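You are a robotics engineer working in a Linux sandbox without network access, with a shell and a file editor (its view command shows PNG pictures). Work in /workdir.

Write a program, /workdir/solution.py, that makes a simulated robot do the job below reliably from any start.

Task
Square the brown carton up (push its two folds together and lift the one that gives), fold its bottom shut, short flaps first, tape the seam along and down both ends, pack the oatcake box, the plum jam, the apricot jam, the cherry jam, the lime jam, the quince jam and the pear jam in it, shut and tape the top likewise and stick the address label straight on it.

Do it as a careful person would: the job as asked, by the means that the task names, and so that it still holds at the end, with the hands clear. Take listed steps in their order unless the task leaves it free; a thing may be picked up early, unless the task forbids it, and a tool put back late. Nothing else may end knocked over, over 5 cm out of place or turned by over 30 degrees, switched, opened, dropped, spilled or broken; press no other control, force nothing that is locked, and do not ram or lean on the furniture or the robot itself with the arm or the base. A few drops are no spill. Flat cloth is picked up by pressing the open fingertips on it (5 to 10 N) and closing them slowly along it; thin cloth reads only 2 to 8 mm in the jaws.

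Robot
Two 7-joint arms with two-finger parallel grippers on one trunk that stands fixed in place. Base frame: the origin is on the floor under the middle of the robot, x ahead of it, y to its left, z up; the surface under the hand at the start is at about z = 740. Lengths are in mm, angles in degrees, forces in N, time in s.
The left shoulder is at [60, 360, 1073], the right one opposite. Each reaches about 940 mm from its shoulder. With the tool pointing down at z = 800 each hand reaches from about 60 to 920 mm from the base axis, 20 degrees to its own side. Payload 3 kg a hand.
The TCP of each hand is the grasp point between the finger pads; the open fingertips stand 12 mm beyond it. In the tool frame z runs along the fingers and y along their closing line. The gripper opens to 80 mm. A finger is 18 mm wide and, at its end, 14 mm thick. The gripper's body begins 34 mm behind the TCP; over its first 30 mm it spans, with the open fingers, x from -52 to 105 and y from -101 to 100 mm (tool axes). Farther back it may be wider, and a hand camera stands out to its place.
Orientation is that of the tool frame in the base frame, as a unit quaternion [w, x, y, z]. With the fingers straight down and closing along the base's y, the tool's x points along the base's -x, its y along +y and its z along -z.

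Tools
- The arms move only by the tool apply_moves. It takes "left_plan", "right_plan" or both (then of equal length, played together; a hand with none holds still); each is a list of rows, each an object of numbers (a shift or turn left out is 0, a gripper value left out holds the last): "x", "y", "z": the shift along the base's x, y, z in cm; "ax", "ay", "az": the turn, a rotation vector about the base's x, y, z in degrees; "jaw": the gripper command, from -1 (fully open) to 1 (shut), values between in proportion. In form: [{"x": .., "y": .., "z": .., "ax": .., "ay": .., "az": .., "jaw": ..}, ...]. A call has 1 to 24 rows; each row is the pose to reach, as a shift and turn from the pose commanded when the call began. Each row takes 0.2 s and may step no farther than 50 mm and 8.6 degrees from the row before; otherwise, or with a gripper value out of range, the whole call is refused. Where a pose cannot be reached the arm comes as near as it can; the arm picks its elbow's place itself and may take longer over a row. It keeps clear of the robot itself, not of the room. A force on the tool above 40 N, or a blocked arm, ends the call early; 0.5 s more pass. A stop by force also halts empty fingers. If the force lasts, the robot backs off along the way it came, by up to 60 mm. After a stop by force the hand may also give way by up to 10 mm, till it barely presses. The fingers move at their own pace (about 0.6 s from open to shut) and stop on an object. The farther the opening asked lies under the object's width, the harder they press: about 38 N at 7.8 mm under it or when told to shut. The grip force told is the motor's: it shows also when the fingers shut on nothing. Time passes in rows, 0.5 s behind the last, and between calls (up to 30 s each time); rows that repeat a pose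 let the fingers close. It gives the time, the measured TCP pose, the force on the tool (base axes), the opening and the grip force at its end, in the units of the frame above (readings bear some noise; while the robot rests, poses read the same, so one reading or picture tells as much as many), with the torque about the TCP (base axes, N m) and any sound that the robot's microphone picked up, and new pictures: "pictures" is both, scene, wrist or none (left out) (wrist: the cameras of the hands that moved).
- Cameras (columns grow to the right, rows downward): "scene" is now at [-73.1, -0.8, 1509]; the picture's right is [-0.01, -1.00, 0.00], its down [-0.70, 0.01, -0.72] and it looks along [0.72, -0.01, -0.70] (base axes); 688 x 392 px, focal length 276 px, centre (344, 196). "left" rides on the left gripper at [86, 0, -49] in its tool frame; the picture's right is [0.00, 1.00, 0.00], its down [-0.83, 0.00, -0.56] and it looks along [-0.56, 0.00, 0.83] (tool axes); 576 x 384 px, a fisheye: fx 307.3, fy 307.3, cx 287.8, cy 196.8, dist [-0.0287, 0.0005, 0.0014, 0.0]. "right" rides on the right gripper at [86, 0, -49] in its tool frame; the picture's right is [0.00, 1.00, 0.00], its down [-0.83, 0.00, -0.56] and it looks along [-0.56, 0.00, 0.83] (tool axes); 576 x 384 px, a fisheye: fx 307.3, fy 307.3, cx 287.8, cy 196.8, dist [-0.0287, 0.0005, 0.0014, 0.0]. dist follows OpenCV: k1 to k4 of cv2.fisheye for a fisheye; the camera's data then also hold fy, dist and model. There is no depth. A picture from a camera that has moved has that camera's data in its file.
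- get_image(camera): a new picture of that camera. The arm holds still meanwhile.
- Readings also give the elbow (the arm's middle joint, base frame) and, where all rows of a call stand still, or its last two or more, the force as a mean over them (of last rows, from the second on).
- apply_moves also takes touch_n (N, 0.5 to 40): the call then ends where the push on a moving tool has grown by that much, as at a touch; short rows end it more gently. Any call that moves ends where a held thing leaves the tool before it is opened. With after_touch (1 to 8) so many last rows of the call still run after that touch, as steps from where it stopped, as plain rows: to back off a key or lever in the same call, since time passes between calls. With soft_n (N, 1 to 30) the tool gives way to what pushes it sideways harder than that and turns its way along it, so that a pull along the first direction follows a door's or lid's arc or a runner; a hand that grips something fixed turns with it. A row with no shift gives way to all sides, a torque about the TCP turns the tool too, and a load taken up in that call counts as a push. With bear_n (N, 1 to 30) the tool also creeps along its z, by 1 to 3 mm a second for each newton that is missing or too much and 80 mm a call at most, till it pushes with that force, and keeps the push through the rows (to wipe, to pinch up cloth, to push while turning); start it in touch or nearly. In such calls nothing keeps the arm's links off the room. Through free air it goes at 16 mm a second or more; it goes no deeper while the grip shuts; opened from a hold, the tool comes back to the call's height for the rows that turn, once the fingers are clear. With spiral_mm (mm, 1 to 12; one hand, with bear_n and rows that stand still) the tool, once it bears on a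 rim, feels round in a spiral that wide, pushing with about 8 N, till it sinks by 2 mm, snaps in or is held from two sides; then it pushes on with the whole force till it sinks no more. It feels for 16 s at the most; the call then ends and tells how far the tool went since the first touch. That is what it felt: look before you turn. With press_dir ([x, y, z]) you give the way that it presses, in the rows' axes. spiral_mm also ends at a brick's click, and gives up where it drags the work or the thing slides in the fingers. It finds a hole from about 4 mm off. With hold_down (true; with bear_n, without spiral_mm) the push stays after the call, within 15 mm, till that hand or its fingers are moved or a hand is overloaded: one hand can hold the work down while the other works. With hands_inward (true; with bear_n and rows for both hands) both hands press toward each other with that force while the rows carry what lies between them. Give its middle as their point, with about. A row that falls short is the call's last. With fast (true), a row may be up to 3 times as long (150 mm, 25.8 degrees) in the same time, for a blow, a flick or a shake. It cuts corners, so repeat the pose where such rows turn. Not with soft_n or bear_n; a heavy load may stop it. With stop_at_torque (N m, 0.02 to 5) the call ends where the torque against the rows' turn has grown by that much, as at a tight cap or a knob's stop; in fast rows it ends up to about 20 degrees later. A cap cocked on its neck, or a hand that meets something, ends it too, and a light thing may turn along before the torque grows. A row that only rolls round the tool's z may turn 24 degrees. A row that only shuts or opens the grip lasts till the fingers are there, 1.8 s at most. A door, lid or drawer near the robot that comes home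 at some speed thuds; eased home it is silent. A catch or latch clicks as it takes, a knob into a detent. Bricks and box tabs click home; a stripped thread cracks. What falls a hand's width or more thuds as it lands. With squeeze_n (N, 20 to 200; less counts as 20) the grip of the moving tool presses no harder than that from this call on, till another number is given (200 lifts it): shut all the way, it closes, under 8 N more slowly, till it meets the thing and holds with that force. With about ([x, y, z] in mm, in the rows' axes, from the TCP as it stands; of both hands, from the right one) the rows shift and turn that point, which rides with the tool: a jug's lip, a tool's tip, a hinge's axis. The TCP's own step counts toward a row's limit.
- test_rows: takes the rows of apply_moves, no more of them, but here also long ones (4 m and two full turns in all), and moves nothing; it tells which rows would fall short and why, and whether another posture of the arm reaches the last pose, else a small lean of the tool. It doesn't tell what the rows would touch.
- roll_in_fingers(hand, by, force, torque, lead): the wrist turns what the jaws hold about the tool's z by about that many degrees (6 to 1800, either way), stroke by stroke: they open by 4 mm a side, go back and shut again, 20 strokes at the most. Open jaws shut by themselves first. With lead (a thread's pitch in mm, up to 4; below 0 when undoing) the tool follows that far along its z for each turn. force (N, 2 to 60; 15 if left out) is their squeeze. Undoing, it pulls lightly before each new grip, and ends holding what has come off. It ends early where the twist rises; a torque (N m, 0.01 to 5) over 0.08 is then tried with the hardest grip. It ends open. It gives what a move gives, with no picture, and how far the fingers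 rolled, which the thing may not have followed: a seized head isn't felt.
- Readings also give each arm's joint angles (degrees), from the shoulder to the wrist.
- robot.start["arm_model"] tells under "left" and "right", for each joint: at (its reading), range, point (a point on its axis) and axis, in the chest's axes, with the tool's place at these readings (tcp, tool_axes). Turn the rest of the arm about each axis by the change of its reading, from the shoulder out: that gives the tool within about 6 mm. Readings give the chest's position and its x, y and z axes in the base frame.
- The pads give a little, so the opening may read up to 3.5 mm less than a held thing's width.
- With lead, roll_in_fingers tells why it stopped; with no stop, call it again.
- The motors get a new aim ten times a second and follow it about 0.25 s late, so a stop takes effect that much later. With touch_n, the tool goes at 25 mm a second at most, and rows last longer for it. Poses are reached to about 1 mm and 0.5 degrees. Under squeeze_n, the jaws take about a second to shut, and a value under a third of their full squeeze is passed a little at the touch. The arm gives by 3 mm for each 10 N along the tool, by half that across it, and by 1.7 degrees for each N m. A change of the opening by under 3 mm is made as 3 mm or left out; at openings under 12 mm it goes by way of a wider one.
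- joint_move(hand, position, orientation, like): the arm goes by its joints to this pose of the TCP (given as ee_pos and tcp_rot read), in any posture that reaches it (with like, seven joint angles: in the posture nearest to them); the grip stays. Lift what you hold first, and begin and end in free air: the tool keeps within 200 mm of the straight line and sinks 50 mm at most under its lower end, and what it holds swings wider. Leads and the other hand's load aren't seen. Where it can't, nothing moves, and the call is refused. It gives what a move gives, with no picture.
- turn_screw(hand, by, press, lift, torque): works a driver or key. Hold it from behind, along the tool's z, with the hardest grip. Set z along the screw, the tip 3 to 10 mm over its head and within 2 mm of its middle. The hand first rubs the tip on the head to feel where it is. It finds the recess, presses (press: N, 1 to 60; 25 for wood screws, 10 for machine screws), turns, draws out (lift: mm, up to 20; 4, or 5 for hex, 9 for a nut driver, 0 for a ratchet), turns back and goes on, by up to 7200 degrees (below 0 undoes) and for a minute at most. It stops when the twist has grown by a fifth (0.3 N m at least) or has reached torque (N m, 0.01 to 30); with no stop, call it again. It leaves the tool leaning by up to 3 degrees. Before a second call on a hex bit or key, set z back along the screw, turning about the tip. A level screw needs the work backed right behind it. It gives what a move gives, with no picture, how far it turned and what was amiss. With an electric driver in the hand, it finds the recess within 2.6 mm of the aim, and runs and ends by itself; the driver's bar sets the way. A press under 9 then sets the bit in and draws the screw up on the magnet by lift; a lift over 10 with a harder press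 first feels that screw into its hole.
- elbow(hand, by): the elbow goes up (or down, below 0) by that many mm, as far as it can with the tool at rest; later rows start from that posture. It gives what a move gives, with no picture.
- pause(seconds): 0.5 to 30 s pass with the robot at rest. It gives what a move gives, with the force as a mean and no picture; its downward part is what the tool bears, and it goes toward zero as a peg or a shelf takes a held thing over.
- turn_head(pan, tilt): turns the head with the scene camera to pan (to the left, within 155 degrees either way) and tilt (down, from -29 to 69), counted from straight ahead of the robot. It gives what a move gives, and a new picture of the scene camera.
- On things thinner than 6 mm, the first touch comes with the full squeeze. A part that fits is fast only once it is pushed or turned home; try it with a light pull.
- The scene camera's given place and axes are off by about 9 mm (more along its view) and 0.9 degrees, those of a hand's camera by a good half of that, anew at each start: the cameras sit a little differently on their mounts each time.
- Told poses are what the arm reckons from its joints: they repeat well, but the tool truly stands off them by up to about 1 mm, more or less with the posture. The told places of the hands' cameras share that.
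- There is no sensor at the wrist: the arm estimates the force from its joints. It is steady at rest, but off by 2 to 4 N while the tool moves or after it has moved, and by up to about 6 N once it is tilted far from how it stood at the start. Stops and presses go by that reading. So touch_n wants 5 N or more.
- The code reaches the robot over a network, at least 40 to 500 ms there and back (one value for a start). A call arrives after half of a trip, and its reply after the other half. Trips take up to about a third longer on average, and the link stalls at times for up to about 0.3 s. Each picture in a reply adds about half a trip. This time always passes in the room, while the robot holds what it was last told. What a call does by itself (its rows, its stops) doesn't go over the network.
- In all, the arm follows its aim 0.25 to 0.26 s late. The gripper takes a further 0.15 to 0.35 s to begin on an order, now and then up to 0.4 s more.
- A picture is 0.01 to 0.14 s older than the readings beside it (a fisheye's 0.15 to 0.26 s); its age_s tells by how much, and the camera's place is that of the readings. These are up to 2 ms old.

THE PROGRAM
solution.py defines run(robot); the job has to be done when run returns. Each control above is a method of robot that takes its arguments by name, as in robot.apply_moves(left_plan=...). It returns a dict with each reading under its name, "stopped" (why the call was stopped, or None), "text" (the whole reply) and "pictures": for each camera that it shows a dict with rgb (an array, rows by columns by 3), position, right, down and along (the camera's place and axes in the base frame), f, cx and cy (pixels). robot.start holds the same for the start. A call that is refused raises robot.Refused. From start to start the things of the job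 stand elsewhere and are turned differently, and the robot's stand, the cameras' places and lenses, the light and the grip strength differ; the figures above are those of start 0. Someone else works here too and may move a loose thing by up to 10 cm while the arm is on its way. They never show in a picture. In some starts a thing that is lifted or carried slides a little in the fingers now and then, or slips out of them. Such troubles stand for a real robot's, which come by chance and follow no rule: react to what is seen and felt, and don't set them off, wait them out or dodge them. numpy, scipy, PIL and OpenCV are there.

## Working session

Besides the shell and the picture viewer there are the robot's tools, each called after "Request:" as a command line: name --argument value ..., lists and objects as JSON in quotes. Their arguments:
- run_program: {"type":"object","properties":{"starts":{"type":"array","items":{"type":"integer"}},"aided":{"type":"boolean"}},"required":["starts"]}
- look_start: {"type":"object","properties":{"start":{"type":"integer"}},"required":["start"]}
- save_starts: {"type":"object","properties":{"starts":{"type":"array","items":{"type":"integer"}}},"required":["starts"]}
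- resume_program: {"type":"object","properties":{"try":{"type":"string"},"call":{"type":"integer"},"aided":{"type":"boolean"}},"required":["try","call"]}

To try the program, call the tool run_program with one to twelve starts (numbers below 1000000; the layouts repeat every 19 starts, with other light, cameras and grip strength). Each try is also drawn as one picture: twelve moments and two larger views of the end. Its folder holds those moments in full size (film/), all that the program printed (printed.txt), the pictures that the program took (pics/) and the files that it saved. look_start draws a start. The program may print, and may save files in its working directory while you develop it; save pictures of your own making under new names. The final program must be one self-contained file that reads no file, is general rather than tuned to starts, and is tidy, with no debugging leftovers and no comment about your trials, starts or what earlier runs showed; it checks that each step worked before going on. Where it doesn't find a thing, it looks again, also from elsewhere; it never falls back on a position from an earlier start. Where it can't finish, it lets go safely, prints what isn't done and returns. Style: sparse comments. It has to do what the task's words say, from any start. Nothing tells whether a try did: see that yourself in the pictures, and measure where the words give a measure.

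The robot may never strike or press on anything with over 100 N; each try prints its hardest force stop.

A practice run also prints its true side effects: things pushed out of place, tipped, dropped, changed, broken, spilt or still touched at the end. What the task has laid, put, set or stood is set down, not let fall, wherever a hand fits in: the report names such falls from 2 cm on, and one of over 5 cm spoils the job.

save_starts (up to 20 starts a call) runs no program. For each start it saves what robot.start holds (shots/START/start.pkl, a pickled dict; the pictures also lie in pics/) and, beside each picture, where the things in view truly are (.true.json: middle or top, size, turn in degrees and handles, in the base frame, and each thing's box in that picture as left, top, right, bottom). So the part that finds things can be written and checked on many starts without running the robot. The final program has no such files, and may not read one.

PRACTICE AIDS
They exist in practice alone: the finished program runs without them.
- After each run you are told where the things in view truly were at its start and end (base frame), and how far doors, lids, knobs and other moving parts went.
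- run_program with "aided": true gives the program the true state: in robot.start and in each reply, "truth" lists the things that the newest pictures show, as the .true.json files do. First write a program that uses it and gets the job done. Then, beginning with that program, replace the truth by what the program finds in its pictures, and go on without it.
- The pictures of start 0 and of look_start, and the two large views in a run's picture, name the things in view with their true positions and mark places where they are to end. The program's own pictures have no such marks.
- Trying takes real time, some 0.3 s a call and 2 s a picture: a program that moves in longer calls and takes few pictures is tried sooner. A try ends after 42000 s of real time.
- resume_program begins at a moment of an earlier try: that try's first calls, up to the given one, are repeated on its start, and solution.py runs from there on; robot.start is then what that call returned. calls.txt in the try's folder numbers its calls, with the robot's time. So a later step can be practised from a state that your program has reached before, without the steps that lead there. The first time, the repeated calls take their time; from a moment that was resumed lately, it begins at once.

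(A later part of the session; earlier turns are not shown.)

```bash
cd /workdir; ls; ls src; cat src/p6_job.py
```

```text
__pycache__
dev
pics
runs
shots
solution.py
src
src_075
src_095
src_105
src_110
src_115
src_123
src_127
start0
v
dbg.py
go.sh
mk.sh
p1_core.py
p2_view.py
p3_pilot.py
p4_moves.py
p5_carton.py
p6_job.py
x_card.py
x_fall.py
x_fine.py
x_lay.py
x_slide.py
x_survey.py
x_tuck.py
x_up.py
# ---------------------------------------------------------------- the job

SURVEY = ((20, 300, 1080, 0, 0), (130, 220, 1040, 55, 8), (100, 370, 940, 0, 8),
          (170, 340, 1080, -90, 12), (240, 330, 1020, -170, 8))
CAMERA = vec(86, 0, -49)
TURN_UP = dict(low=TABLE + 88.5, high=TABLE + 135.5, rolls=(30, -60), dips=(12, 12), carry=TABLE + 172)
TURN_OVER = dict(low=TABLE + 107, high=TABLE + 82, rolls=(180, 0), dips=(-12, -3, -.1, -.1, .1, .1, 4, 13), carry=TABLE + 180)
SPREAD, HALF_SHUT, SHUT = [-58, -58, -18, -18], [87, 87, 44, 44], [90] * 4
# Jars at one end of the carton: x, y, the hand's yaw, its pitch on the jar, and the jar's tilt on the way in.
SLOTS = (56, 79, 0, -6, 16), (-56, 79, 180, -6, 16), (0, 72, 180, -12, 0)
LOOKS = {BOX: [BOX, FALLEN_BOX], FALLEN_BOX: [BOX, FALLEN_BOX], FALLEN_JAR: [JAR]}
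WIDTHS = {JAR: [49], FALLEN_JAR: [49, 63], BOX: [39], FALLEN_BOX: [59], GUN: [22]}
TURNS = {JAR: range(0, 360, 30), FALLEN_JAR: (0, -30, 30), BOX: (0, 180), FALLEN_BOX: (0, 180), GUN: [0]}
# Pitches and cants of the hand for moving goods, the easiest first.
SLANTS = (((0, 15, -15, 30, -30, 42, -42, -52), [0]), ((20, -20, 25, -25, -30), [0]), ((-36, -47, -52), [0]),
          ((0, 30, -30, 42, -42, -50), (-14, 14)))
RAISING = [(vec(12, 0, TABLE + 25), Ry(lean) @ Rz(yaw) @ DOWN, opening)
           for opening in (80, 68) for lean, yaw in ((48, 0), (35, 180), (25, 180))]
SHIFTING = [(Rz(yaw) @ vec(-10 * np.sign(pitch), 0, TABLE + 29), Rz(yaw) @ Rx(cant) @ Ry(-pitch) @ DOWN, 80)
            for pitch, cant, yaw in product((0, 20, -20, 35, -35, -50), (0, 12, -12), range(0, 360, 90))]
BY_NECK, BY_TAIL = 14, 28                    # the hand's pitch on the tape gun, to carry it and to drag it


def stretch(hand, p, R):
    """How far the wrist must at least be from the shoulder; 719 is a straight arm."""
    x, y, z = (p - SHOULDERS[hand]) @ R
    return np.hypot(np.hypot(x, y) - 88, z - 210)


def footprint(frame, path):
    """The places on the table over which a hand comes lower than the goods' tops."""
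    P = np.concatenate([frame.points(p + hand_points(w) @ R.T) for p, R, w in path])
    return P[P[:, 2] < JAR_TOP + 15] * (1, 1, 0) + UP * TABLE


def floor(frame, length, width):
    return np.array([frame.at(x, y, TABLE) for x in np.linspace(-length, length, 9) for y in np.linspace(-width, width, 9)])


def grasps(kind, pitches, cants=(0,)):
    """Ways to hold a thing, in its own frame."""
    if kind is GUN:
        return [(vec(-80 * (pitch == BY_TAIL), 0, TABLE + 29), Ry(-pitch) @ DOWN, 56) for pitch in pitches]
    openings = [opening for opening in (80, 64) if opening > WIDTHS[kind][0] + 12]
    yaws = range(0, 360, 10 if kind is JAR else 180)
    return [(Rz(yaw) @ vec(-6 * np.sign(pitch) * (abs(pitch) > 45), 0, kind.top - 3 - np.clip(abs(pitch) - 12, 0, 30) / 6),
             Rz(yaw) @ Rx(cant) @ Ry(-pitch) @ DOWN, opening)
            for opening, pitch, cant, yaw in product(openings, pitches, cants, yaws)]


def gun_floor(frame):
    """The places on the table that the tape gun and a hand on it take up."""
    return np.r_[footprint(frame, grasps(GUN, [BY_TAIL, BY_NECK])), floor(frame.moved(40, 20), 150, 62)]


def capacity(spots, taken, enough):
    """How many more jars fit on some spots once one is taken."""
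    for count in range(enough):
        spots = spots[np.linalg.norm(spots - taken, axis=1) > 70]
        if not len(spots):
            return count
        taken = spots[np.linalg.norm(spots - spots.mean(0), axis=1).argmax()]
    return enough


def find_bench(robot):
    pictures = [robot.start['pictures'][h] for h in SIDES]
    return find_table([View(p, table_colour(p), np.zeros(6)) for p in pictures])


def within_reach(gun):
    """Where a tape gun that lies there has to be drawn, along its handle, before it can be lifted."""
    places = [gun.moved(-d, 0) for d in range(0, 150, 10)]
    return min(places, key=lambda place: max(703, stretch(RIGHT, *place.pose(*grasps(GUN, [BY_NECK])[0])[:2])))


class Job:
    flap = 1                                 # the long flap that the right hand works on: 1 is the far one
    sliding = 20, 0, 12                      # how the hands slide the carton: depth under its rim, roll and dip
    gun_pitch, gun_hold = BY_NECK, Ry(7) @ DOWN
    label_hold = tool((1, 0, -1), (0, 1, 0))
    taping_posture = vec(61, 4, -42, 139, -156, 53, -4)

    def __init__(self, robot):
        self.robot, self.bot = robot, Pilot(robot)
        self.green, self.mounts = {}, {h: np.zeros(6) for h in SIDES}
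        self.held, self.gun_home, self.views = {}, None, []

    # ---- looking

    def look(self, *hands):
        """Views from hands' cameras. Pictures lag, so the arms first come to rest."""
        self.bot.rest()
        pictures = {h: self.robot.get_image(camera=h)['pictures'][h] for h in hands}
        for h, picture in pictures.items():
            if h not in self.green:
                self.green[h] = table_colour(picture)
        return [View(picture, self.green[h], self.mounts[h]) for h, picture in pictures.items()]

    def stand_at(self, posts, frame):
        """Brings hands to poses to look from, or as near as the walls and their reach allow."""
        bot, paths = self.bot, {}
        for hand, post in posts.items():
            p, R = frame.pose(*post)
            x, y, z = bot.table.local(p)
            out = bot.table.at(x, np.clip(y, 180 - bot.half_width, bot.half_width - 180), z) - SHOULDERS[hand]
            places = [SHOULDERS[hand] + out * (share, share, 1) for share in np.linspace(1, .5, 51) * max(1, 340 / norm(out[:2]))]
            paths[hand] = [(min(places, key=lambda p: max(690, stretch(hand, p, R))), R, 80)]
        bot.travel(paths)

    def survey(self):
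        bot = self.bot
        bot.table, bot.half_width = find_bench(self.robot)
        views = {h: [] for h in SIDES}
        for shift in (0, 0, 0, 0, 0), (20, -70, 50, 25, 0), (-20, 40, 30, -25, 0):
            for x, y, z, yaw, pitch in np.add(SURVEY, shift):
                self.stand_at({h: (vec(x, s * y, z), Rz(s * yaw) @ Ry(pitch) @ DOWN) for h, s in SIDES.items()}, bot.table)
                for h, view in zip(SIDES, self.look(*SIDES)):
                    views[h].append(view)
            if self.take_stock(views):
                return self.settle()
        raise Trouble('not all things are in sight')

    def take_stock(self, views):
        """Finds the things of the job in both hands' views. Tells whether all are there."""
        bot, every = self.bot, views[LEFT] + views[RIGHT]
        area = bot.table.moved(300, 0), 760, 1240
        self.box, self.label, self.gun, self.carton = (Thing(k, k.search(every, *area)[0][1]) for k in (BOX, LABEL, GUN, FLAT))
        bot.things = [self.box, self.label, self.gun, self.carton]

        def lids():
            found = JAR.search(every, bot.table.moved(230, 0), 500, 1200, count=12)
            return [Frame(f.x, f.y, 0) for score, f in found if score > JAR.least and bot.gap(f.at(0, 0, TABLE)) > 12]

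        self.mounts = calibrate(views, lids()[:6])
        bot.table, bot.half_width = find_table(every)
        jars = [Thing(JAR, f) for f in (JAR.fit(every, f) for f in lids()) if f][:6]
        frames = [thing.kind.fit(every, thing.frame) for thing in bot.things]
        if len(jars) < 6 or None in frames:
            return False
        for thing, frame in zip(bot.things, frames):
            thing.frame = frame
        self.goods = [self.box] + name_jams(every, jars)
        bot.things += jars
        return True

    def settle(self):
        x = self.bot.table.x + 92
        y = -3 - .6 * (x - 620)
        spare = np.clip(y - self.bot.table.y + self.bot.half_width - 475, 0, 25)
        self.work, self.hang = Frame(x, y - spare, -6 - spare / 6), Frame(570, -20, 0)

    def sightings(self, kind, thing, views, size):
        """Places on the table near a thing's last one that look like a kind and are not taken, as (score, frame)."""
        return [(score, f) for score, f in kind.search(views, thing.frame, size + 160, size + 160, count=4)
                if score > kind.least and f.distance(thing.frame) < size / 2 and self.bot.table.local(f.origin)[0] > -20
                and self.bot.gap(f.at(0, 0, kind.top - 15), thing) > 5]

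    def refind(self, thing, views, size=260, kinds=None):
        """Finds a thing at or near its last place. Tells whether it was found."""
        for kind in kinds or LOOKS.get(thing.kind, [thing.kind]):
            for place in [thing.frame] * (kind is GUN) + [f for _, f in self.sightings(kind, thing, views, size)]:
                frame = kind.fit(views, place)
                if frame and (kind is not BOX or plain_top(views, frame)):
                    thing.become(kind, frame)
                    return True
        return False

    def find_fallen(self, jar, views):
        others = [thing for thing in self.bot.things if thing is not jar]
        for score, frame in self.sightings(FALLEN_JAR, jar, [view.without(others) for view in views], 400):
            if score > JAR.search(views, frame, 120, 120)[0][0]:
                jar.become(FALLEN_JAR, frame)
                return True
        return False

    def look_at(self, hand, frame, z, back, yaw):
        self.stand_at({hand: (vec(min(frame.x - back, 760), frame.y, z), Rz(yaw) @ DOWN)}, BASE)
        return self.look(hand)

    def look_for(self, hand, thing):
        """Looks for a thing from several sides. A fallen jar is stood up; the box may stay on its side."""
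        for post in 2 * [(960, 50, 0), (1040, 110, 30), (1040, 110, -30)]:
            views = self.look_at(hand, thing.frame, *post)
            if thing.kind in (JAR, FALLEN_JAR) and self.find_fallen(thing, views):
                if self.find_fallen(thing, self.look_at(hand, thing.frame, 960, 0, 0)) and self.stand_up(hand, thing):
                    return
            elif self.refind(thing, views, 400):
                return
        raise Trouble(f'the {thing.name} is not to be found')

    def inspect(self, shape, angles):
        """Looks at the carton from its ends and finds its place and the angles of its shape."""
        for higher in 0, 90, 150:
            z = max(shape(angles)[..., 2].max() + 110, TABLE + 290) + higher
            self.stand_at({h: ((0, end * 250, z), crosswise(end, 14)) for h, end in self.ends().items()}, self.carton.frame)
            self.views = self.look(*SIDES)
            frame, found, match = self.fit_carton(shape, angles, range(0, 139, 6) if shape is lying else range(-72, 91, 6))
            if match > .45:
                self.carton.frame, self.carton.blocks = frame, bounds(shape(found))
                return found
        raise Trouble('the carton is not as it should be')

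    def fit_carton(self, shape, angles, choices=()):
        return fit_carton(self.views, self.carton.frame, shape, angles, choices)

    # ---- picking and placing

    def choose(self, hand, options, thing):
        """The best of some (frame, grasp) pairs for a hand, or None."""
        bot, ranked = self.bot, []
        for rank, (frame, grasp) in enumerate(options):
            p, R, opening = frame.pose(*grasp)
            room = min(bot.room_along(hand, [(p + UP * z, R) for z in (0, 20, 50, 100)], opening=opening, skip=thing),
                       (p + BODY @ R.T)[:, 2].min() - TABLE - 10)
            twist = abs(lean_and_yaw(hand, p, R) - lean_and_yaw(hand, *bot.aim[hand]))[2]
            if room > 2 and (reach := stretch(hand, p, R)) < 716:
                ranked.append((min(room, 20) - max(0, reach - 670, 330 - reach) / 3 - twist / 25
                               - norm(lean_and_yaw(hand, p, R)[:2]) / 3 + opening / 4, rank))
        for first_try in True, False:
            found = []
            for merit, rank in sorted(ranked, reverse=True)[:16]:
                if found and merit <= max(found)[0]:
                    break
                frame, grasp = options[rank]
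                way = bot.plan(hand, [frame.pose(*offset(grasp, 0, 0, z)) for z in (45, 0, 88)])
                if way.margin > 5:
                    found.append((merit - 15 * (way.plain < 12), rank))
            if found:
                return options[max(found)[1]]
            if ranked and first_try:
                bot.draw_back(hand)
        return None

    def pick(self, hand, thing, pitches, cants=(0,), lift=88):
        """Looks at a thing from close by and takes it. Tells if there was a way to."""
        bot = self.bot
        for _ in range(6):
            choice = self.choose(hand, [(thing.frame, g) for g in grasps(thing.kind, pitches, cants)], thing)
            if choice is None:
                return False
            kind, (planned, grasp) = thing.kind, choice
            try:
                bot.travel({hand: [offset(grasp, 0, 0, z) for z in (45, 0, 88)]}, planned)
            except NoWay:
                return False
            height = max(45, 94 - grasp[1][2] @ CAMERA) + 60 * (BY_TAIL in pitches)
            bot.glide({hand: planned.pose(*offset(grasp[:2], 0, 0, height))})
            if not self.refind(thing, self.look(hand)):
                self.look_for(hand, thing)
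                continue
            if thing.kind is not GUN:
                thing.frame = thing.frame.moved(0, 0, wrap(planned.yaw - thing.frame.yaw) if thing.kind is JAR
                                                else 180 * round(wrap(planned.yaw - thing.frame.yaw) / 180))
            if thing.kind is kind and thing.frame.distance(planned) < 10 and abs(wrap(thing.frame.yaw - planned.yaw)) < 8:
                if self.take(hand, thing, grasp, lift):
                    return True
        raise Trouble(f'the {thing.name} cannot be picked up')

    def take(self, hand, thing, grasp, lift=88):
        bot = self.bot
        widths, squeeze = vec(*WIDTHS[thing.kind]), 200 if thing.kind is GUN else 20
        bot.play({hand: [offset(grasp, 0, 0, 30)]}, thing.frame)
        if bot.feel(hand, thing.frame.at(*grasp[0]), 9) or abs(bot.grip(hand, 0, squeeze_n=squeeze) - widths).min() > 6:
            bot.grip(hand, grasp[2])
            bot.shift({hand: UP * 45}, step=20)
            return False
        bot.things.remove(thing)
        closing = grasp[1][:, 1]
        grasp = grasp[0], turn(np.degrees(np.cross(closing, unit(closing * (1, 1, 0))))) @ grasp[1], grasp[2]
        self.held[hand] = thing, grasp
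        bot.load[hand] = (thing.corners() - grasp[0]) @ grasp[1]
        bot.shift({hand: UP * lift}, step=16)
        return True

    def put(self, hand, frame, pose, way, play, clear, blind):
        """Lowers what a hand holds by some offsets from a pose till it stands, and lets go. Tells if there was room."""
< truncated lines 312-645 >
...     elif short > 35:
                self.perform(tuck_legs, rim, steps=(40, 8, 40, 40, 8, 20))
                angles = [85, 85, 33, 33]
            else:
                self.perform(crease_short_legs, rim, short - 2, steps=(40, 12, 25))
                angles = [50, 50, *angles[2:]]
        raise Trouble('the flaps do not stay folded')

    def align(self, shape, rim, angles):
        """Slides the carton to the work place."""
        depth, roll, dip = self.sliding
        z = rim - depth
        for _ in range(2):
            if self.carton.frame.distance(self.work) > 10 or abs(self.carton.frame.yaw - self.work.yaw) > 2.5:
                self.tumble(dict(low=z, high=z, rolls=(roll, roll), dips=(dip, dip), carry=z), shape, angles)
                self.inspect(shape, angles)

    def tape(self, shape, rim):
        angles = HALF_SHUT
        for _ in range(2):
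            self.align(shape, rim, angles)
            self.run_tape(shape, rim)
            angles = self.inspect(shape, SHUT)
            if min(angles[2:]) > 78 and tape_gaps(self.views, self.carton.frame, rim + LID) == 0:
                return
        raise Trouble('the tape does not hold the seam')

    def run_tape(self, shape, rim):
        bot, frame = self.bot, self.carton.frame
        legs, hanging = partial(taping_legs, rim + LID, self.gun_hold), self.hang.pose(GUN_HANGS, GUN_UPRIGHT @ self.gun_hold)

        def path(leans):
            return [hanging] + [frame.pose(*w) for w in sum(legs(*leans), [])]

        def leans_from(postures):
            def margin(leans):
                return bot.trace(RIGHT, postures, densify(path(leans)))[1].max()

            weak, least = ramp(bot.squeeze(RIGHT), 34, 24), (18, -66)
            enough = min(10, max(0, margin(least) - 6))
            options = product(np.arange(36 + 14 * weak, 20, -5), np.arange(-66 - 9 * weak, -65, 3))
            return next((leans for leans in options if margin(leans) > enough), least)

        def get_ready():
            self.take_gun()
            behind, push, off = self.begin(trimming_legs, hands=[LEFT], frame=self.hang)
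            bot.travel({RIGHT: path(leans_from(bot.postures(RIGHT, *hanging)))}, like=self.taping_posture)
            leans = leans_from(bot.joints(RIGHT)[None])
            bot.play(behind, self.hang, step=25)
            bot.play(push, self.hang, step=8, rest=2)
            bot.play(off, self.hang, step=25)
            bot.load[RIGHT] = (self.gun.corners() - self.held[RIGHT][1][0]) @ self.gun_hold
            bot.play({RIGHT: legs(*leans)[0]}, frame, step=25)
            return leans

        leans = self.handle(RIGHT, get_ready)
        down, meet, up = ({RIGHT: leg} for leg in legs(*leans)[1:4])
        near, shut, ease, aside, back, lower, stay, rise, leave = self.begin(hold_legs, rim, hands=[LEFT])
        bot.play(near, frame)
        bot.play(shut, frame, rest=2)
        self.carton.blocks = bounds(shape(SHUT))
        bot.play(down, frame, step=25, rest=2)
        tare = bot.force(RIGHT)[2]
        bot.play(meet, frame, step=4, rest=2)
        bot.play(up, frame, step=5, degrees=3, rest=2)
        sink = bot.press({RIGHT: -UP}, lambda: bot.force(RIGHT)[2] - tare, 9, 5.6, 10)
        first, second, corner, end, cut, away = ({RIGHT: leg} for leg in legs(*leans, sink)[4:])
        bot.play(first, frame, step=8, rest=2)
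        bot.play(ease, frame, step=4)
        bot.play(aside, frame)
        bot.play(second, frame, step=8, degrees=4, rest=2)
        bot.play(back, frame)
        with suppress(Stopped):
            bot.play(lower, frame)
            bot.play(stay, frame, step=5, rest=2)
        bot.play(corner, frame, step=5, rest=2)
        bot.play(end, frame, step=5, rest=2)
        bot.play(cut, frame, step=8, degrees=3)
        bot.play(rise, frame)
        bot.mind_elbow(LEFT, leave[LEFT], frame)
        bot.play(leave, frame)
        self.handle(RIGHT, lambda: RIGHT in self.held and bot.play(away, frame))
        self.return_gun()

    def spread(self):
        """Bends the top flaps outward, so that the hands fit in."""
        self.make_room(floor(self.work, 135, 205))
        angles = [0] * 4
        for _ in range(6):
            angles = self.inspect(TOP_UP, angles)
            if max(angles[:2]) > -42:
                self.perform(spread_short_legs, steps=(25, 10, 25))
                angles = [*SPREAD[:2], *angles[2:]]
            elif max(angles[2:]) > -11:
                self.perform(spread_long_legs, steps=(25, 10, 25))
                angles = SPREAD
            else:
                return
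        raise Trouble('the top flaps do not stay open')

    def pack(self):
        """The box goes in the middle, and three jars at each end."""
        slots = {side: list(SLOTS) for side in SIDES.values()}
        for thing in self.goods:
            hand = self.hand_for(thing.frame)
            side = SIDES[hand] if slots[SIDES[hand]] else -SIDES[hand]
            x, *slot = (28, 0, 0, 0, 0) if thing is self.box else slots[side].pop(0)
            require(any(self.handle(hand, lambda: self.stow(hand, thing, side, x + dx, *slot)) for dx in (0, -4, 4)),
                    f'the {thing.name} does not go in')

    def stow(self, hand, thing, side, x, y, yaw, pitch, tilt):
        bot, frame = self.bot, self.carton.frame
        self.fetch(hand, thing, pitch)
        if thing is self.box:
            pose, way = (vec(x, y, thing.kind.top + 1), DOWN), [-3 * UP]
        else:
            lean = Rx(side * 10) @ Rz(yaw) @ Ry(-tilt)
            foot = vec(x, side * y, TABLE + 8 + 25 * norm(lean[2, :2]))
            pose = foot + lean @ UP * (self.held[hand][1][0][2] - TABLE), lean @ Ry(-pitch) @ DOWN
            # A tilted jar is not pressed down, or its foot slides. The middle one goes in where there is most room.
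            way = [UP] if tilt else [(0, side * (WIDTHS[self.box.kind][0] / 2 - 37), 14), (0, 0, 14), -3 * UP]
        stowed = self.put(hand, frame, pose, way, 7, 190, 120)
        if stowed:
            bot.travel({hand: [(vec(0, SIDES[hand] * 250, TABLE + 290), DOWN, 80)]}, frame)
        else:
            self.put_on_table(hand, floor(frame, 110, 200))
            self.inspect(TOP_UP, SPREAD)
        return stowed

    def peel_label(self):
        bot = self.bot
        near, scoop, peel, lift = peeling_legs(self.label_hold)
        for _ in range(4):
            planned = self.label.frame = Frame(self.label.frame.x, self.label.frame.y, wrap(self.label.frame.yaw, 180, bot.table.yaw))
            bot.travel({LEFT: [(*w, 26) for w in near + scoop + lift]}, planned)
            bot.play({LEFT: near}, planned)
            if not self.refind(self.label, self.look(LEFT)):
                self.look_for(LEFT, self.label)
            elif self.label.frame.distance(planned) < 10:
                frame = self.label.frame.moved(0, 0, 180 * round((planned.yaw - self.label.frame.yaw) / 180))
                with suppress(Stopped):
                    bot.play({LEFT: scoop}, frame, step=5, rest=1)
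                    bot.grip(LEFT, 0, squeeze_n=20)
                with suppress(Slipped):
                    bot.play({LEFT: peel}, frame, step=4)
                bot.play({LEFT: lift}, frame, step=15)
                if not self.refind(self.label, self.look(LEFT)):
                    return
        raise Trouble('the label does not come off its stand')

    def lay_label(self):
        bot, frame = self.bot, self.carton.frame
        bot.load[LEFT] = np.array([(0, 0, 110)])
        _, over, pin, unpin = self.begin(pinning_legs, self.flap, hands=[RIGHT])
        near, lay, off, away = self.begin(labelling_legs, self.flap, self.label_hold, hands=[LEFT])
        bot.play(near, frame, step=15, rest=3)
        with suppress(Slipped):
            bot.play(lay, frame, step=6, rest=1)
        bot.load[LEFT] = np.zeros((0, 3))
        bot.play(over, frame, step=20)
        bot.play(pin, frame, step=5, rest=2)
        bot.grip(LEFT, 12)
        bot.play(off, frame, step=5)
        bot.play(away, frame, step=15)
        bot.play(unpin, frame, step=20)

    def stick_label(self):
        bot = self.bot
        self.peel_label()
        for _ in range(3):
            self.lay_label()
            if place := self.find_stuck_label():
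                break
        require(place, 'the label is not on the carton')
        hand = self.hand_for(self.work)
        spots = [(vec(x, 0, RIM + LID + 12), Rz(90 * np.sign(place.yaw)).T @ crosswise(SIDES[hand], 0), 30) for x in (-38, 0, 38)]
        bot.travel({hand: [offset(w, 0, 0, z) for w in spots for z in (30, 0)]}, place)
        for spot in spots:
            bot.play({hand: [offset(spot, 0, 0, 12)]}, place)
            require(bot.feel(hand, place.at(*spot[0]) - 6 * UP, 7), 'the label is not pressed on')
            bot.shift({hand: 14 * UP}, step=10)
        place = self.find_stuck_label()
        require(place and abs(wrap(place.yaw - self.carton.frame.yaw, 90)) < 8, 'the label is not straight')

    def find_stuck_label(self):
        self.inspect(TOP_UP, SHUT)
        return STUCK_LABEL.fit(self.views, STUCK_LABEL.search(self.views, self.carton.frame, 260, 320)[0][1])

    def steps(self):
        return (('looking round', self.survey),
                ('squaring the carton', self.square),
                ('standing it bottom up', lambda: self.tumble(TURN_UP, lying, [85])),
                ('shutting the bottom', lambda: self.shut(BOTTOM_UP, HIGH_RIM, [0] * 4)),
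                ('taping the bottom', lambda: self.tape(BOTTOM_UP, HIGH_RIM)),
                ('turning it over', lambda: self.tumble(TURN_OVER, BOTTOM_UP, SHUT)),
                ('spreading the top flaps', self.spread),
                ('packing', self.pack),
                ('shutting the top', lambda: self.shut(TOP_UP, RIM, SPREAD)),
                ('taping the top', lambda: self.tape(TOP_UP, RIM)),
                ('sticking the label on', self.stick_label),
                ('drawing the hands back', self.look_over))

    def give_up(self):
        """Sets down what the hands hold and draws them back."""
        def set_down(hand):
            self.put_on_table(hand, *[floor(self.work, 110, 200)] * (self.held[hand][0] is not self.gun))

        for hand, act in [*product(self.held, [set_down]), *product(SIDES, [self.bot.draw_back])]:
            with suppress(Trouble, self.robot.Refused):
                act(hand)


class SidelongJob(Job):
    """The job at a table so far off to the left that the right arm only reaches its edge.
    The left hand does all the fetching, and the carton goes nearer to the right arm to be taped."""
    flap, sliding = -1, (30, 36, 35)
    gun_pitch, gun_hold = 20, Ry(-20) @ DOWN
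    label_hold = tool((1, 0, -1), (0, -1, 0))
    taping_posture = None

    def settle(self):
        table = self.bot.table
        nearest = table.moved(0, table.local(SHOULDERS[RIGHT])[1])
        self.work, self.taping = nearest.moved(72, 100, -24), nearest.moved(68, 10, -2)
        self.handover, self.hang = nearest.moved(146, -283, -12), self.taping.moved(-40, -120)
        self.bot.home[RIGHT] = nearest.at(-320, -180, 1080)

    def hand_for(self, place):
        return LEFT

    def pick(self, hand, *args, **options):
        if hand == LEFT:
            self.bot.draw_back(RIGHT)
        return super().pick(hand, *args, **options)

    def look_at(self, hand, frame, z, back, yaw):
        if hand == LEFT:
            self.bot.draw_back(RIGHT)
        self.stand_at({hand: (vec(-back, 0, z), Rz(yaw) @ DOWN)}, Frame(frame.x, frame.y, bearing(frame.origin - SHOULDERS[hand])))
        return self.look(hand)

    def gun_zone(self):
        return np.concatenate([gun_floor(within_reach(self.handover)), gun_floor(self.handover), floor(self.taping, 95, 130)])

    def steps(self):
        first, *others, last = super().steps()
        return (first, ('bringing the tape gun near', self.hand_gun_over), ('turning the flat carton', self.turn_round), *others,
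                ('putting the tape gun back', lambda: self.bring_gun(self.gun_place)), last)

    def hand_gun_over(self):
        self.bring_gun(self.handover)
        self.gun_place, self.gun_home = self.gun_home or self.gun.frame, self.handover

    def bring_gun(self, place):
        for _ in range(4):
            self.look_for(LEFT, self.gun)
            if self.gun.frame.moved(45, 0).distance(place.moved(45, 0)) < 25:
                return
            self.make_room(np.concatenate(np.linspace(gun_floor(self.gun.frame), gun_floor(place), 8)))
            self.drag_gun(LEFT, lambda _: place)
        raise Trouble('the tape gun does not come along')

    def turn_round(self):
        """Slides the flat carton under two fingertips, till the fold that gives lies on the left hand's side.
        They slip on the card, so it follows only a part of their twist."""
        bot, goal = self.bot, self.work.moved(20, -47, 180)
        for _ in range(14):
            frame = self.carton.frame
            rest = wrap(goal.yaw - frame.yaw, about=60)
            if frame.distance(goal) < 15 and abs(rest) < 5:
                return
            self.make_room(np.concatenate([floor(frame, 136, 205)] + [floor(goal.moved(0, 0, a), 136, 205) for a in range(0, 180, 15)]))
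            twist = min(2 * rest, 120) * (frame.distance(goal) < 60)
            first, last = (Rz(middle_yaw(LEFT, goal.origin) + share * twist) @ DOWN for share in (-.5, .5))
            bot.draw_back(RIGHT)
            bot.travel({LEFT: [(frame.at(0, 0, TABLE + 43), first, 80), (goal.at(0, 0, TABLE + 25), last)]})
            with suppress(Stopped):
                bot.press({LEFT: -UP}, lambda: bot.force(LEFT)[2], 15, 3, 30)
                bot.play({LEFT: [(goal.at(0, 0, bot.aim[LEFT][0][2]), last)]}, step=10, degrees=3, rest=1)
                self.carton.frame = Frame(goal.x, goal.y, frame.yaw + twist / 2)
            bot.shift({LEFT: 40 * UP}, step=10)
            self.inspect(lying, [0])
        raise Trouble('the flat carton does not come round')

    def tape(self, shape, rim):
        """The carton is turned before it is slid, since in doing both at once it drifts toward the table's edge."""
        self.bring_gun(self.handover)
        usual, self.work = self.work, Frame(self.work.x, self.work.y, self.taping.yaw)
        self.align(shape, rim, HALF_SHUT)
        self.work = self.taping
        super().tape(shape, rim)
        self.work = usual if shape is BOTTOM_UP else self.taping.moved(30, 100, -3)
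        self.align(shape, rim, SHUT)


def run(robot):
    table, _ = find_bench(robot)
    job = SidelongJob(robot) if table.local(SHOULDERS[RIGHT])[0] < -620 else Job(robot)
    names, steps = zip(*job.steps())
    for i, step in enumerate(steps):
        try:
            step()
        except Exception as trouble:
            print(f'Stopped: {trouble}. Not done:', ', '.join(names[i:]))
            job.give_up()
            return
    print('The carton is packed, taped and labelled.')
```

```bash
cd /workdir; sed -n 310,480p src/p6_job.py
```

```text
                    thing.frame = choice[0]
                    self.bot.things.append(thing)
                    return thing.frame.distance(home) > 1
                places = [f for f in places if f.distance(choice[0]) > 70]
        raise Trouble(f'no place for the {thing.name}')

    def stand_up(self, hand, jar):
        """Stands a fallen jar up, or else lays it where there is room for that. Tells if it stands."""
        for left in 3, 2, 1, 0:
            raising = self.choose(hand, [(jar.frame, g) for g in RAISING], jar)
            if raising or not (left and self.thin_out(jar.frame, 100)):
                break
        choice = raising or self.choose(hand, [(jar.frame, g) for g in SHIFTING], jar)
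        require(choice, f'the {jar.name} has fallen out of reach')
        _, R, opening = grasp = choice[1]
        self.bot.travel({hand: [offset(grasp, 0, 0, z) for z in (60, 0, 60)]}, jar.frame)
        if not self.take(hand, jar, grasp):
            return False
        zone = floor(self.work, 110, 200)
        if raising:
            jar.become(JAR, jar.frame)
            self.held[hand] = jar, (vec(0, 0, TABLE + 44), Ry(-90) @ R, opening)
        else:
            zone = np.r_[zone, floor(self.bot.table.moved(200, SIDES[hand] * (self.bot.half_width - 35)), 200, 35)]
        self.put_on_table(hand, zone)
        return bool(raising)

    def handle(self, hand, errand):
        """Does an errand with a thing in the hand, and begins anew when that slips out."""
        lost = None
        for _ in range(5):
            try:
                if lost:
                    self.look_for(hand, lost)
                return errand()
            except Slipped:
                require(hand in self.held, 'a hand lost its hold')
                lost, _ = self.held.pop(hand)
                self.bot.load[hand] = np.zeros((0, 3))
                self.bot.grip(hand, 80)
                lost.frame = Frame(*self.bot.pose(hand)[0][:2], lost.frame.yaw)
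                self.bot.things.append(lost)
        raise Trouble('things keep slipping out of the fingers')

    def look_over(self):
        """Makes sure of where the loose things are now."""
        self.stand_at({h: (vec(40, s * 310, 1050), DOWN) for h, s in SIDES.items()}, self.bot.table)
        views = self.look(*SIDES)
        for thing in self.bot.things:
            seen, known = [min(views, key=lambda view: norm(view.position - thing.frame.origin))], thing.frame
            if thing is not self.carton and not thing.kind.fit(seen, known):
                if self.refind(thing, seen, kinds=[thing.kind]) and thing.frame.distance(known) < 15:
                    thing.frame = known

    def hand_for(self, place):
        return LEFT if place.y > self.work.y else RIGHT

    def ends(self):
        """The carton's end that each hand works at."""
        return {h: side * np.sign(cos(self.carton.frame.yaw)) for h, side in SIDES.items()}

    def tumbling_legs(self, end, start, how):
        goal = self.work.moved(0, 0, 180 * round((start.yaw - self.work.yaw) / 180))
        return tumbling_legs(end, start, goal, **how)

    def squared(self, angle, slide):
        """Where the carton will lie when it has been opened from an angle."""
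        return self.carton.frame.moved(*slide).moved(0, 25 * (1 - cos(angle)) - 47)

    def squaring_paths(self, angle, slide):
        """Both hands' waypoints for opening the carton and for standing it up."""
        return {h: [self.carton.frame.pose(*w) for w in sum(opening_legs(end, angle, slide), [])]
                + sum(self.tumbling_legs(end, self.squared(angle, slide), TURN_UP), [])
                for h, end in self.ends().items()}

    def best_slide(self, angle):
        """How the carton should slide while it is opened, so that the hands reach it and keep off the tools."""
        def cost(slide):
            paths = self.squaring_paths(angle, slide)
            P = footprint(BASE, paths[LEFT] + paths[RIGHT])
            from_edge = self.bot.table.local(self.squared(angle, slide).origin)[0]
            wrists = self.bot.table.local(np.array([p - 295 * R[:, 2] for p, R, _ in paths[LEFT] + paths[RIGHT]]))
            return (max([695] + [stretch(h, *w[:2]) for h in SIDES for w in paths[h]]) + norm(slide) / 100
                    + max(0, abs(wrists[:, 1]).max() + (55 if angle else 15) - self.bot.half_width)
                    + max(0, 20 - min(thing.gap(P).min() for thing in (self.gun, self.label))) + max(0, 115 - from_edge))

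        if angle > 30 or cost((0, 0, 0)) < 698:
            return 0, 0, 0
        return min(product((0, -35, -70), (30, 0, -30, -60, -90, -120), vec(0, -.5, -1) * wrap(self.carton.frame.yaw, 180)), key=cost)

    def squaring_zone(self, angle, slide):
        P = [footprint(BASE, path) for path in self.squaring_paths(angle, slide).values()]
        return np.concatenate(P + [floor(self.carton.frame, 136, 130 + 85 * cos(angle)), floor(self.work, 95, 130),
                                   floor(self.squared(angle, slide), 136, 130)])

    def tumbling_zone(self, start, how):
        P = [footprint(BASE, sum(self.tumbling_legs(end, start, how), [])) for end in (1, -1)]
        return np.concatenate(P + [floor(self.work, 95, 130)])

    def gun_zone(self):
        near, home = within_reach(self.gun.frame), self.gun_home or self.gun.frame
        drags = [footprint(place, grasps(GUN, [BY_TAIL])) for place in (near, home) if near.distance(home) > 5]
        return np.concatenate([footprint(near, grasps(GUN, [BY_NECK])), *drags])

    def loose(self):
        return [t for t in self.goods if t in self.bot.things]

    def stand_aside(self, thing, zone):
        """Moves a thing out of a zone, if possible to where it may stay till it is packed."""
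        hand, later = self.hand_for(thing.frame), [self.gun_zone(), self.tumbling_zone(self.work, TURN_OVER)]
        if self.box in self.loose() and thing is not self.box:
            later += [footprint(self.box.frame, grasps(self.box.kind, [0]))]

        def errand():
            return (any(self.pick(hand, thing, *slants) for slants in SLANTS)
                    and self.put_on_table(hand, np.concatenate([zone, *later]), zone))

        return self.handle(hand, errand)

    def make_room(self, zone):
        """Stands goods aside that are in a zone, or that will be hard to reach."""
        moved = False
        for _ in range(14):
            awkward = [t for t in self.loose()
                       if t.gap(zone).min() < 18 or not 330 < norm((t.frame.origin - SHOULDERS[self.hand_for(t.frame)])[:2]) < 790]
            if any(self.stand_aside(thing, zone) for thing in awkward):
                moved = True
            elif moved:
                self.look_over()
                moved = False
            else:
                break
        require(all(t.gap(zone).min() > -10 for t in self.loose()), 'there is no room to work in')

    def thin_out(self, place, size):
        """Stands one of the goods that are nearest to a place aside. Tells if it could."""
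        near = [t for t in self.loose() if t.kind is not FALLEN_JAR and t.frame.distance(place) < 200]
        return any(self.stand_aside(t, floor(place, size, size)) for t in sorted(near, key=lambda t: t.frame.distance(place))[:3])

    def fetch(self, hand, thing, pitch):
        """Picks a thing up as it has to be held for packing; first moves it or a neighbour if need be."""
        for left in 4, 3, 2, 1, 0:
            if self.pick(hand, thing, (pitch,)):
                return
            require(left and self.thin_out(thing.frame, 50), f'the {thing.name} is out of reach')

    def drag_gun(self, hand, goal):
        """Slides the tape gun by its tail to a place that depends on where it lies."""
        def errand():
            require(self.pick(hand, self.gun, [BY_TAIL], lift=0), 'the tape gun is out of reach')
            self.gun_home = self.gun_home or self.gun.frame
            place = goal(self.gun.frame)
            self.bot.play({hand: [self.held[hand][1][:2]]}, place, step=10)
            self.let_go(hand, 14, 88)
            self.gun.frame = place
            self.bot.things.append(self.gun)

        self.handle(hand, errand)

    def take_gun(self):
        for _ in range(3):
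            self.make_room(self.gun_zone())
            if within_reach(self.gun.frame).distance(self.gun.frame):
                self.drag_gun(RIGHT, within_reach)
            if self.pick(RIGHT, self.gun, [self.gun_pitch]):
                self.gun_home = self.gun_home or self.gun.frame
                return
        raise Trouble('the tape gun is out of reach')

    def return_gun(self):
        def errand():
```

```bash
cd /workdir; sed -n 480,648p src/p6_job.py
```

```text
        def errand():
            if RIGHT not in self.held:
                self.take_gun()
            self.gun.frame = within_reach(self.gun_home)
            self.put_on_table(RIGHT)

        self.handle(RIGHT, errand)
        if self.gun.frame.distance(self.gun_home) > 32:
            self.drag_gun(RIGHT, lambda _: self.gun_home)

    def free_places(self, hand, thing, keep_free):
        """Batches of places for a thing on one hand's side. The first leave room for others that have to move."""
        bot, merits, foot = self.bot, {}, thing.corners()[::2]
        yaws = {JAR: [0], FALLEN_JAR: [180]}.get(thing.kind, (0, 45, 90, 135))
        for x, y, yaw in product(np.arange(35, 420, 12), np.arange(bot.half_width - 48, -100, -12), yaws):
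            frame = bot.table.moved(x, SIDES[hand] * y, yaw)
            reach = norm((frame.origin - SHOULDERS[hand])[:2])
            if 350 < reach < 780 and self.hand_for(frame) == hand:
                spare = Thing(thing.kind, frame).gap(keep_free).min()
                room = min(bot.gap(frame.points(foot)).min(), bot.table.local(frame.points(foot))[:, 0].min() + 10)
                if spare > 22 and room > 10 and bot.gap(frame.at(0, 0, TABLE + 130)) > 60:
                    merits[frame] = min(room, 40) + min(spare, 40) / 2 - max(0, reach - 750) / 2 - frame.distance(thing.frame) / 25
        waiting = sum(self.hand_for(t.frame) == hand and t.gap(keep_free).min() < 18 for t in self.loose())
        spots = np.array([f.origin for f in merits])
        left = {f: capacity(spots, f.origin, waiting) for f in merits}
        apart = []
        for f in sorted(merits, key=lambda f: (left[f], merits[f]), reverse=True):
            if all(f.distance(g) > 30 for g in apart):
                apart.append(f)
        for count in range(waiting, -1, -1):
            yield [f for f in apart if left[f] == count][:9]

    # ---- the steps

    def begin(self, legs, *args, hands=SIDES, like=None, frame=None):
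        """Travels to where a manoeuvre on the carton starts; gives its legs, ready to play."""
        legs = {h: legs(self.ends()[h], *args) for h in hands}
        self.bot.travel({h: sum(legs[h], []) for h in hands}, frame or self.carton.frame, like)
        return [dict(zip(hands, leg)) for leg in zip(*legs.values())]

    def back_out(self):
        self.bot.opening = {h: min(80, self.bot.width(h) + 6) for h in SIDES}
        for shift in (0, 10, 25), (0, 20, 15), (0, 0, 100):
            with suppress(Stopped, Slipped):
                self.bot.shift({h: vec(*shift) * (1, end, 1) for h, end in self.ends().items()}, self.carton.frame, step=12)

    def perform(self, legs, *args, steps):
        """Plays a manoeuvre of both hands, and backs out of it if they are stopped."""
        try:
            for leg, step in zip(self.begin(legs, *args), steps):
                with suppress(Slipped):
                    self.bot.play(leg, self.carton.frame, step=step, degrees=8, rest=2)
        except Stopped:
            self.back_out()

    def square(self, angle=0):
        """Opens the carton, from the angle at which its walls stand, till it stays square."""
        for left in 4, 3, 2, 1, 0:
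            if abs(angle - 90) < 14:
                return
            require(left, 'the carton does not stay square')
            try:
                self.open_out(0 if angle < 6 else min(angle, 80))
            except Stopped:
                self.back_out()
            angle = self.inspect(lying, [85])[0]

    def open_out(self, angle):
        """Opens the carton well past square, since its creases spring back."""
        bot, (lifter, holder) = self.bot, sorted(SIDES, key=self.ends().get)
        for last_try in False, False, True:
            frame, slide = self.carton.frame, self.best_slide(angle)
            self.make_room(self.squaring_zone(angle, slide))
            down, meet, lift, let_go, *_ = self.begin(opening_legs, angle, slide)
            bot.play(down, frame, step=20)
            if angle or last_try or lies_flat_at(self.look(holder, lifter), frame):
                break
            self.inspect(lying, [0])
            self.look_over()
        bot.play(meet, frame, step=8)
        bot.play(lift, frame, step=5, degrees=4, rest=2)
        self.carton.frame = self.squared(angle, slide)
        sunk = bot.press({lifter: -UP}, lambda: bot.force(lifter)[2], 9, 2, 12)
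        over, to_stop, back = ({lifter: leg} for leg in opening_legs(-1, angle, slide, sunk)[4:])
        bot.play({holder: let_go[holder]}, frame, step=25)
        bot.play(over, frame, step=6, rest=1)
        with suppress(Stopped):
            bot.play(to_stop, frame, step=5, touch_n=10)
        bot.play(back, frame, step=10)

    def tumble(self, how, shape, angles):
        """Takes the carton between both hands, turns it and sets it down at the work place."""
        bot = self.bot
        for _ in range(3):
            frame = self.carton.frame
            self.make_room(self.tumbling_zone(frame, how))
            with suppress(Stopped):
                over, near, meet, carry, release, away = self.begin(self.tumbling_legs, frame, how, frame=BASE)
                bot.play(over, step=30)
                bot.play(near, step=10)
                bot.play(meet, step=4)
                bot.play({h: [clasp(end, frame, how['low'], how['rolls'][0], how['dips'][0])] for h, end in self.ends().items()},
                         step=3, rest=2)
                if sum(end * bot.force(h) for h, end in self.ends().items()) @ frame.R[:, 1] / 2 > 9:
                    break
            self.back_out()
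            found = self.inspect(shape, angles)
            if shape is lying:
                self.square(found[0])
        else:
            raise Trouble('the hands get no hold on the carton')
        bot.play(carry, step=14, degrees=6)
        self.carton.frame = self.work
        try:
            bot.play(release, step=3)
            bot.play(away)
        except Stopped:
            self.back_out()

    def shut(self, shape, rim, angles):
        """Folds the short flaps in, then the long ones over them, creasing each so that it stays."""
        creased = False
        for _ in range(9):
            angles = self.inspect(shape, angles)
            short, long = min(angles[:2]), min(angles[2:])
            if creased and short > 70 and long > 35:
                return
            creased = short > 70 and long > 23
            if creased:
                self.perform(crease_long_legs, rim, self.flap, steps=(40, 8, 10, 30))
                angles = HALF_SHUT
            elif short > 35:
                self.perform(tuck_legs, rim, steps=(40, 8, 40, 40, 8, 20))
                angles = [85, 85, 33, 33]
            else:
                self.perform(crease_short_legs, rim, short - 2, steps=(40, 12, 25))
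                angles = [50, 50, *angles[2:]]
        raise Trouble('the flaps do not stay folded')

    def align(self, shape, rim, angles):
        """Slides the carton to the work place."""
        depth, roll, dip = self.sliding
        z = rim - depth
        for _ in range(2):
            if self.carton.frame.distance(self.work) > 10 or abs(self.carton.frame.yaw - self.work.yaw) > 2.5:
                self.tumble(dict(low=z, high=z, rolls=(roll, roll), dips=(dip, dip), carry=z), shape, angles)
                self.inspect(shape, angles)

    def tape(self, shape, rim):
        angles = HALF_SHUT
        for _ in range(2):
            self.align(shape, rim, angles)
            self.run_tape(shape, rim)
            angles = self.inspect(shape, SHUT)
            if min(angles[2:]) > 78 and tape_gaps(self.views, self.carton.frame, rim + LID) == 0:
                return
        raise Trouble('the tape does not hold the seam')

    def run_tape(self, shape, rim):
        bot, frame = self.bot, self.carton.frame
        legs, hanging = partial(taping_legs, rim + LID, self.gun_hold), self.hang.pose(GUN_HANGS, GUN_UPRIGHT @ self.gun_hold)

        def path(leans):
            return [hanging] + [frame.pose(*w) for w in sum(legs(*leans), [])]

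        def leans_from(postures):
            def margin(leans):
                return bot.trace(RIGHT, postures, densify(path(leans)))[1].max()
```

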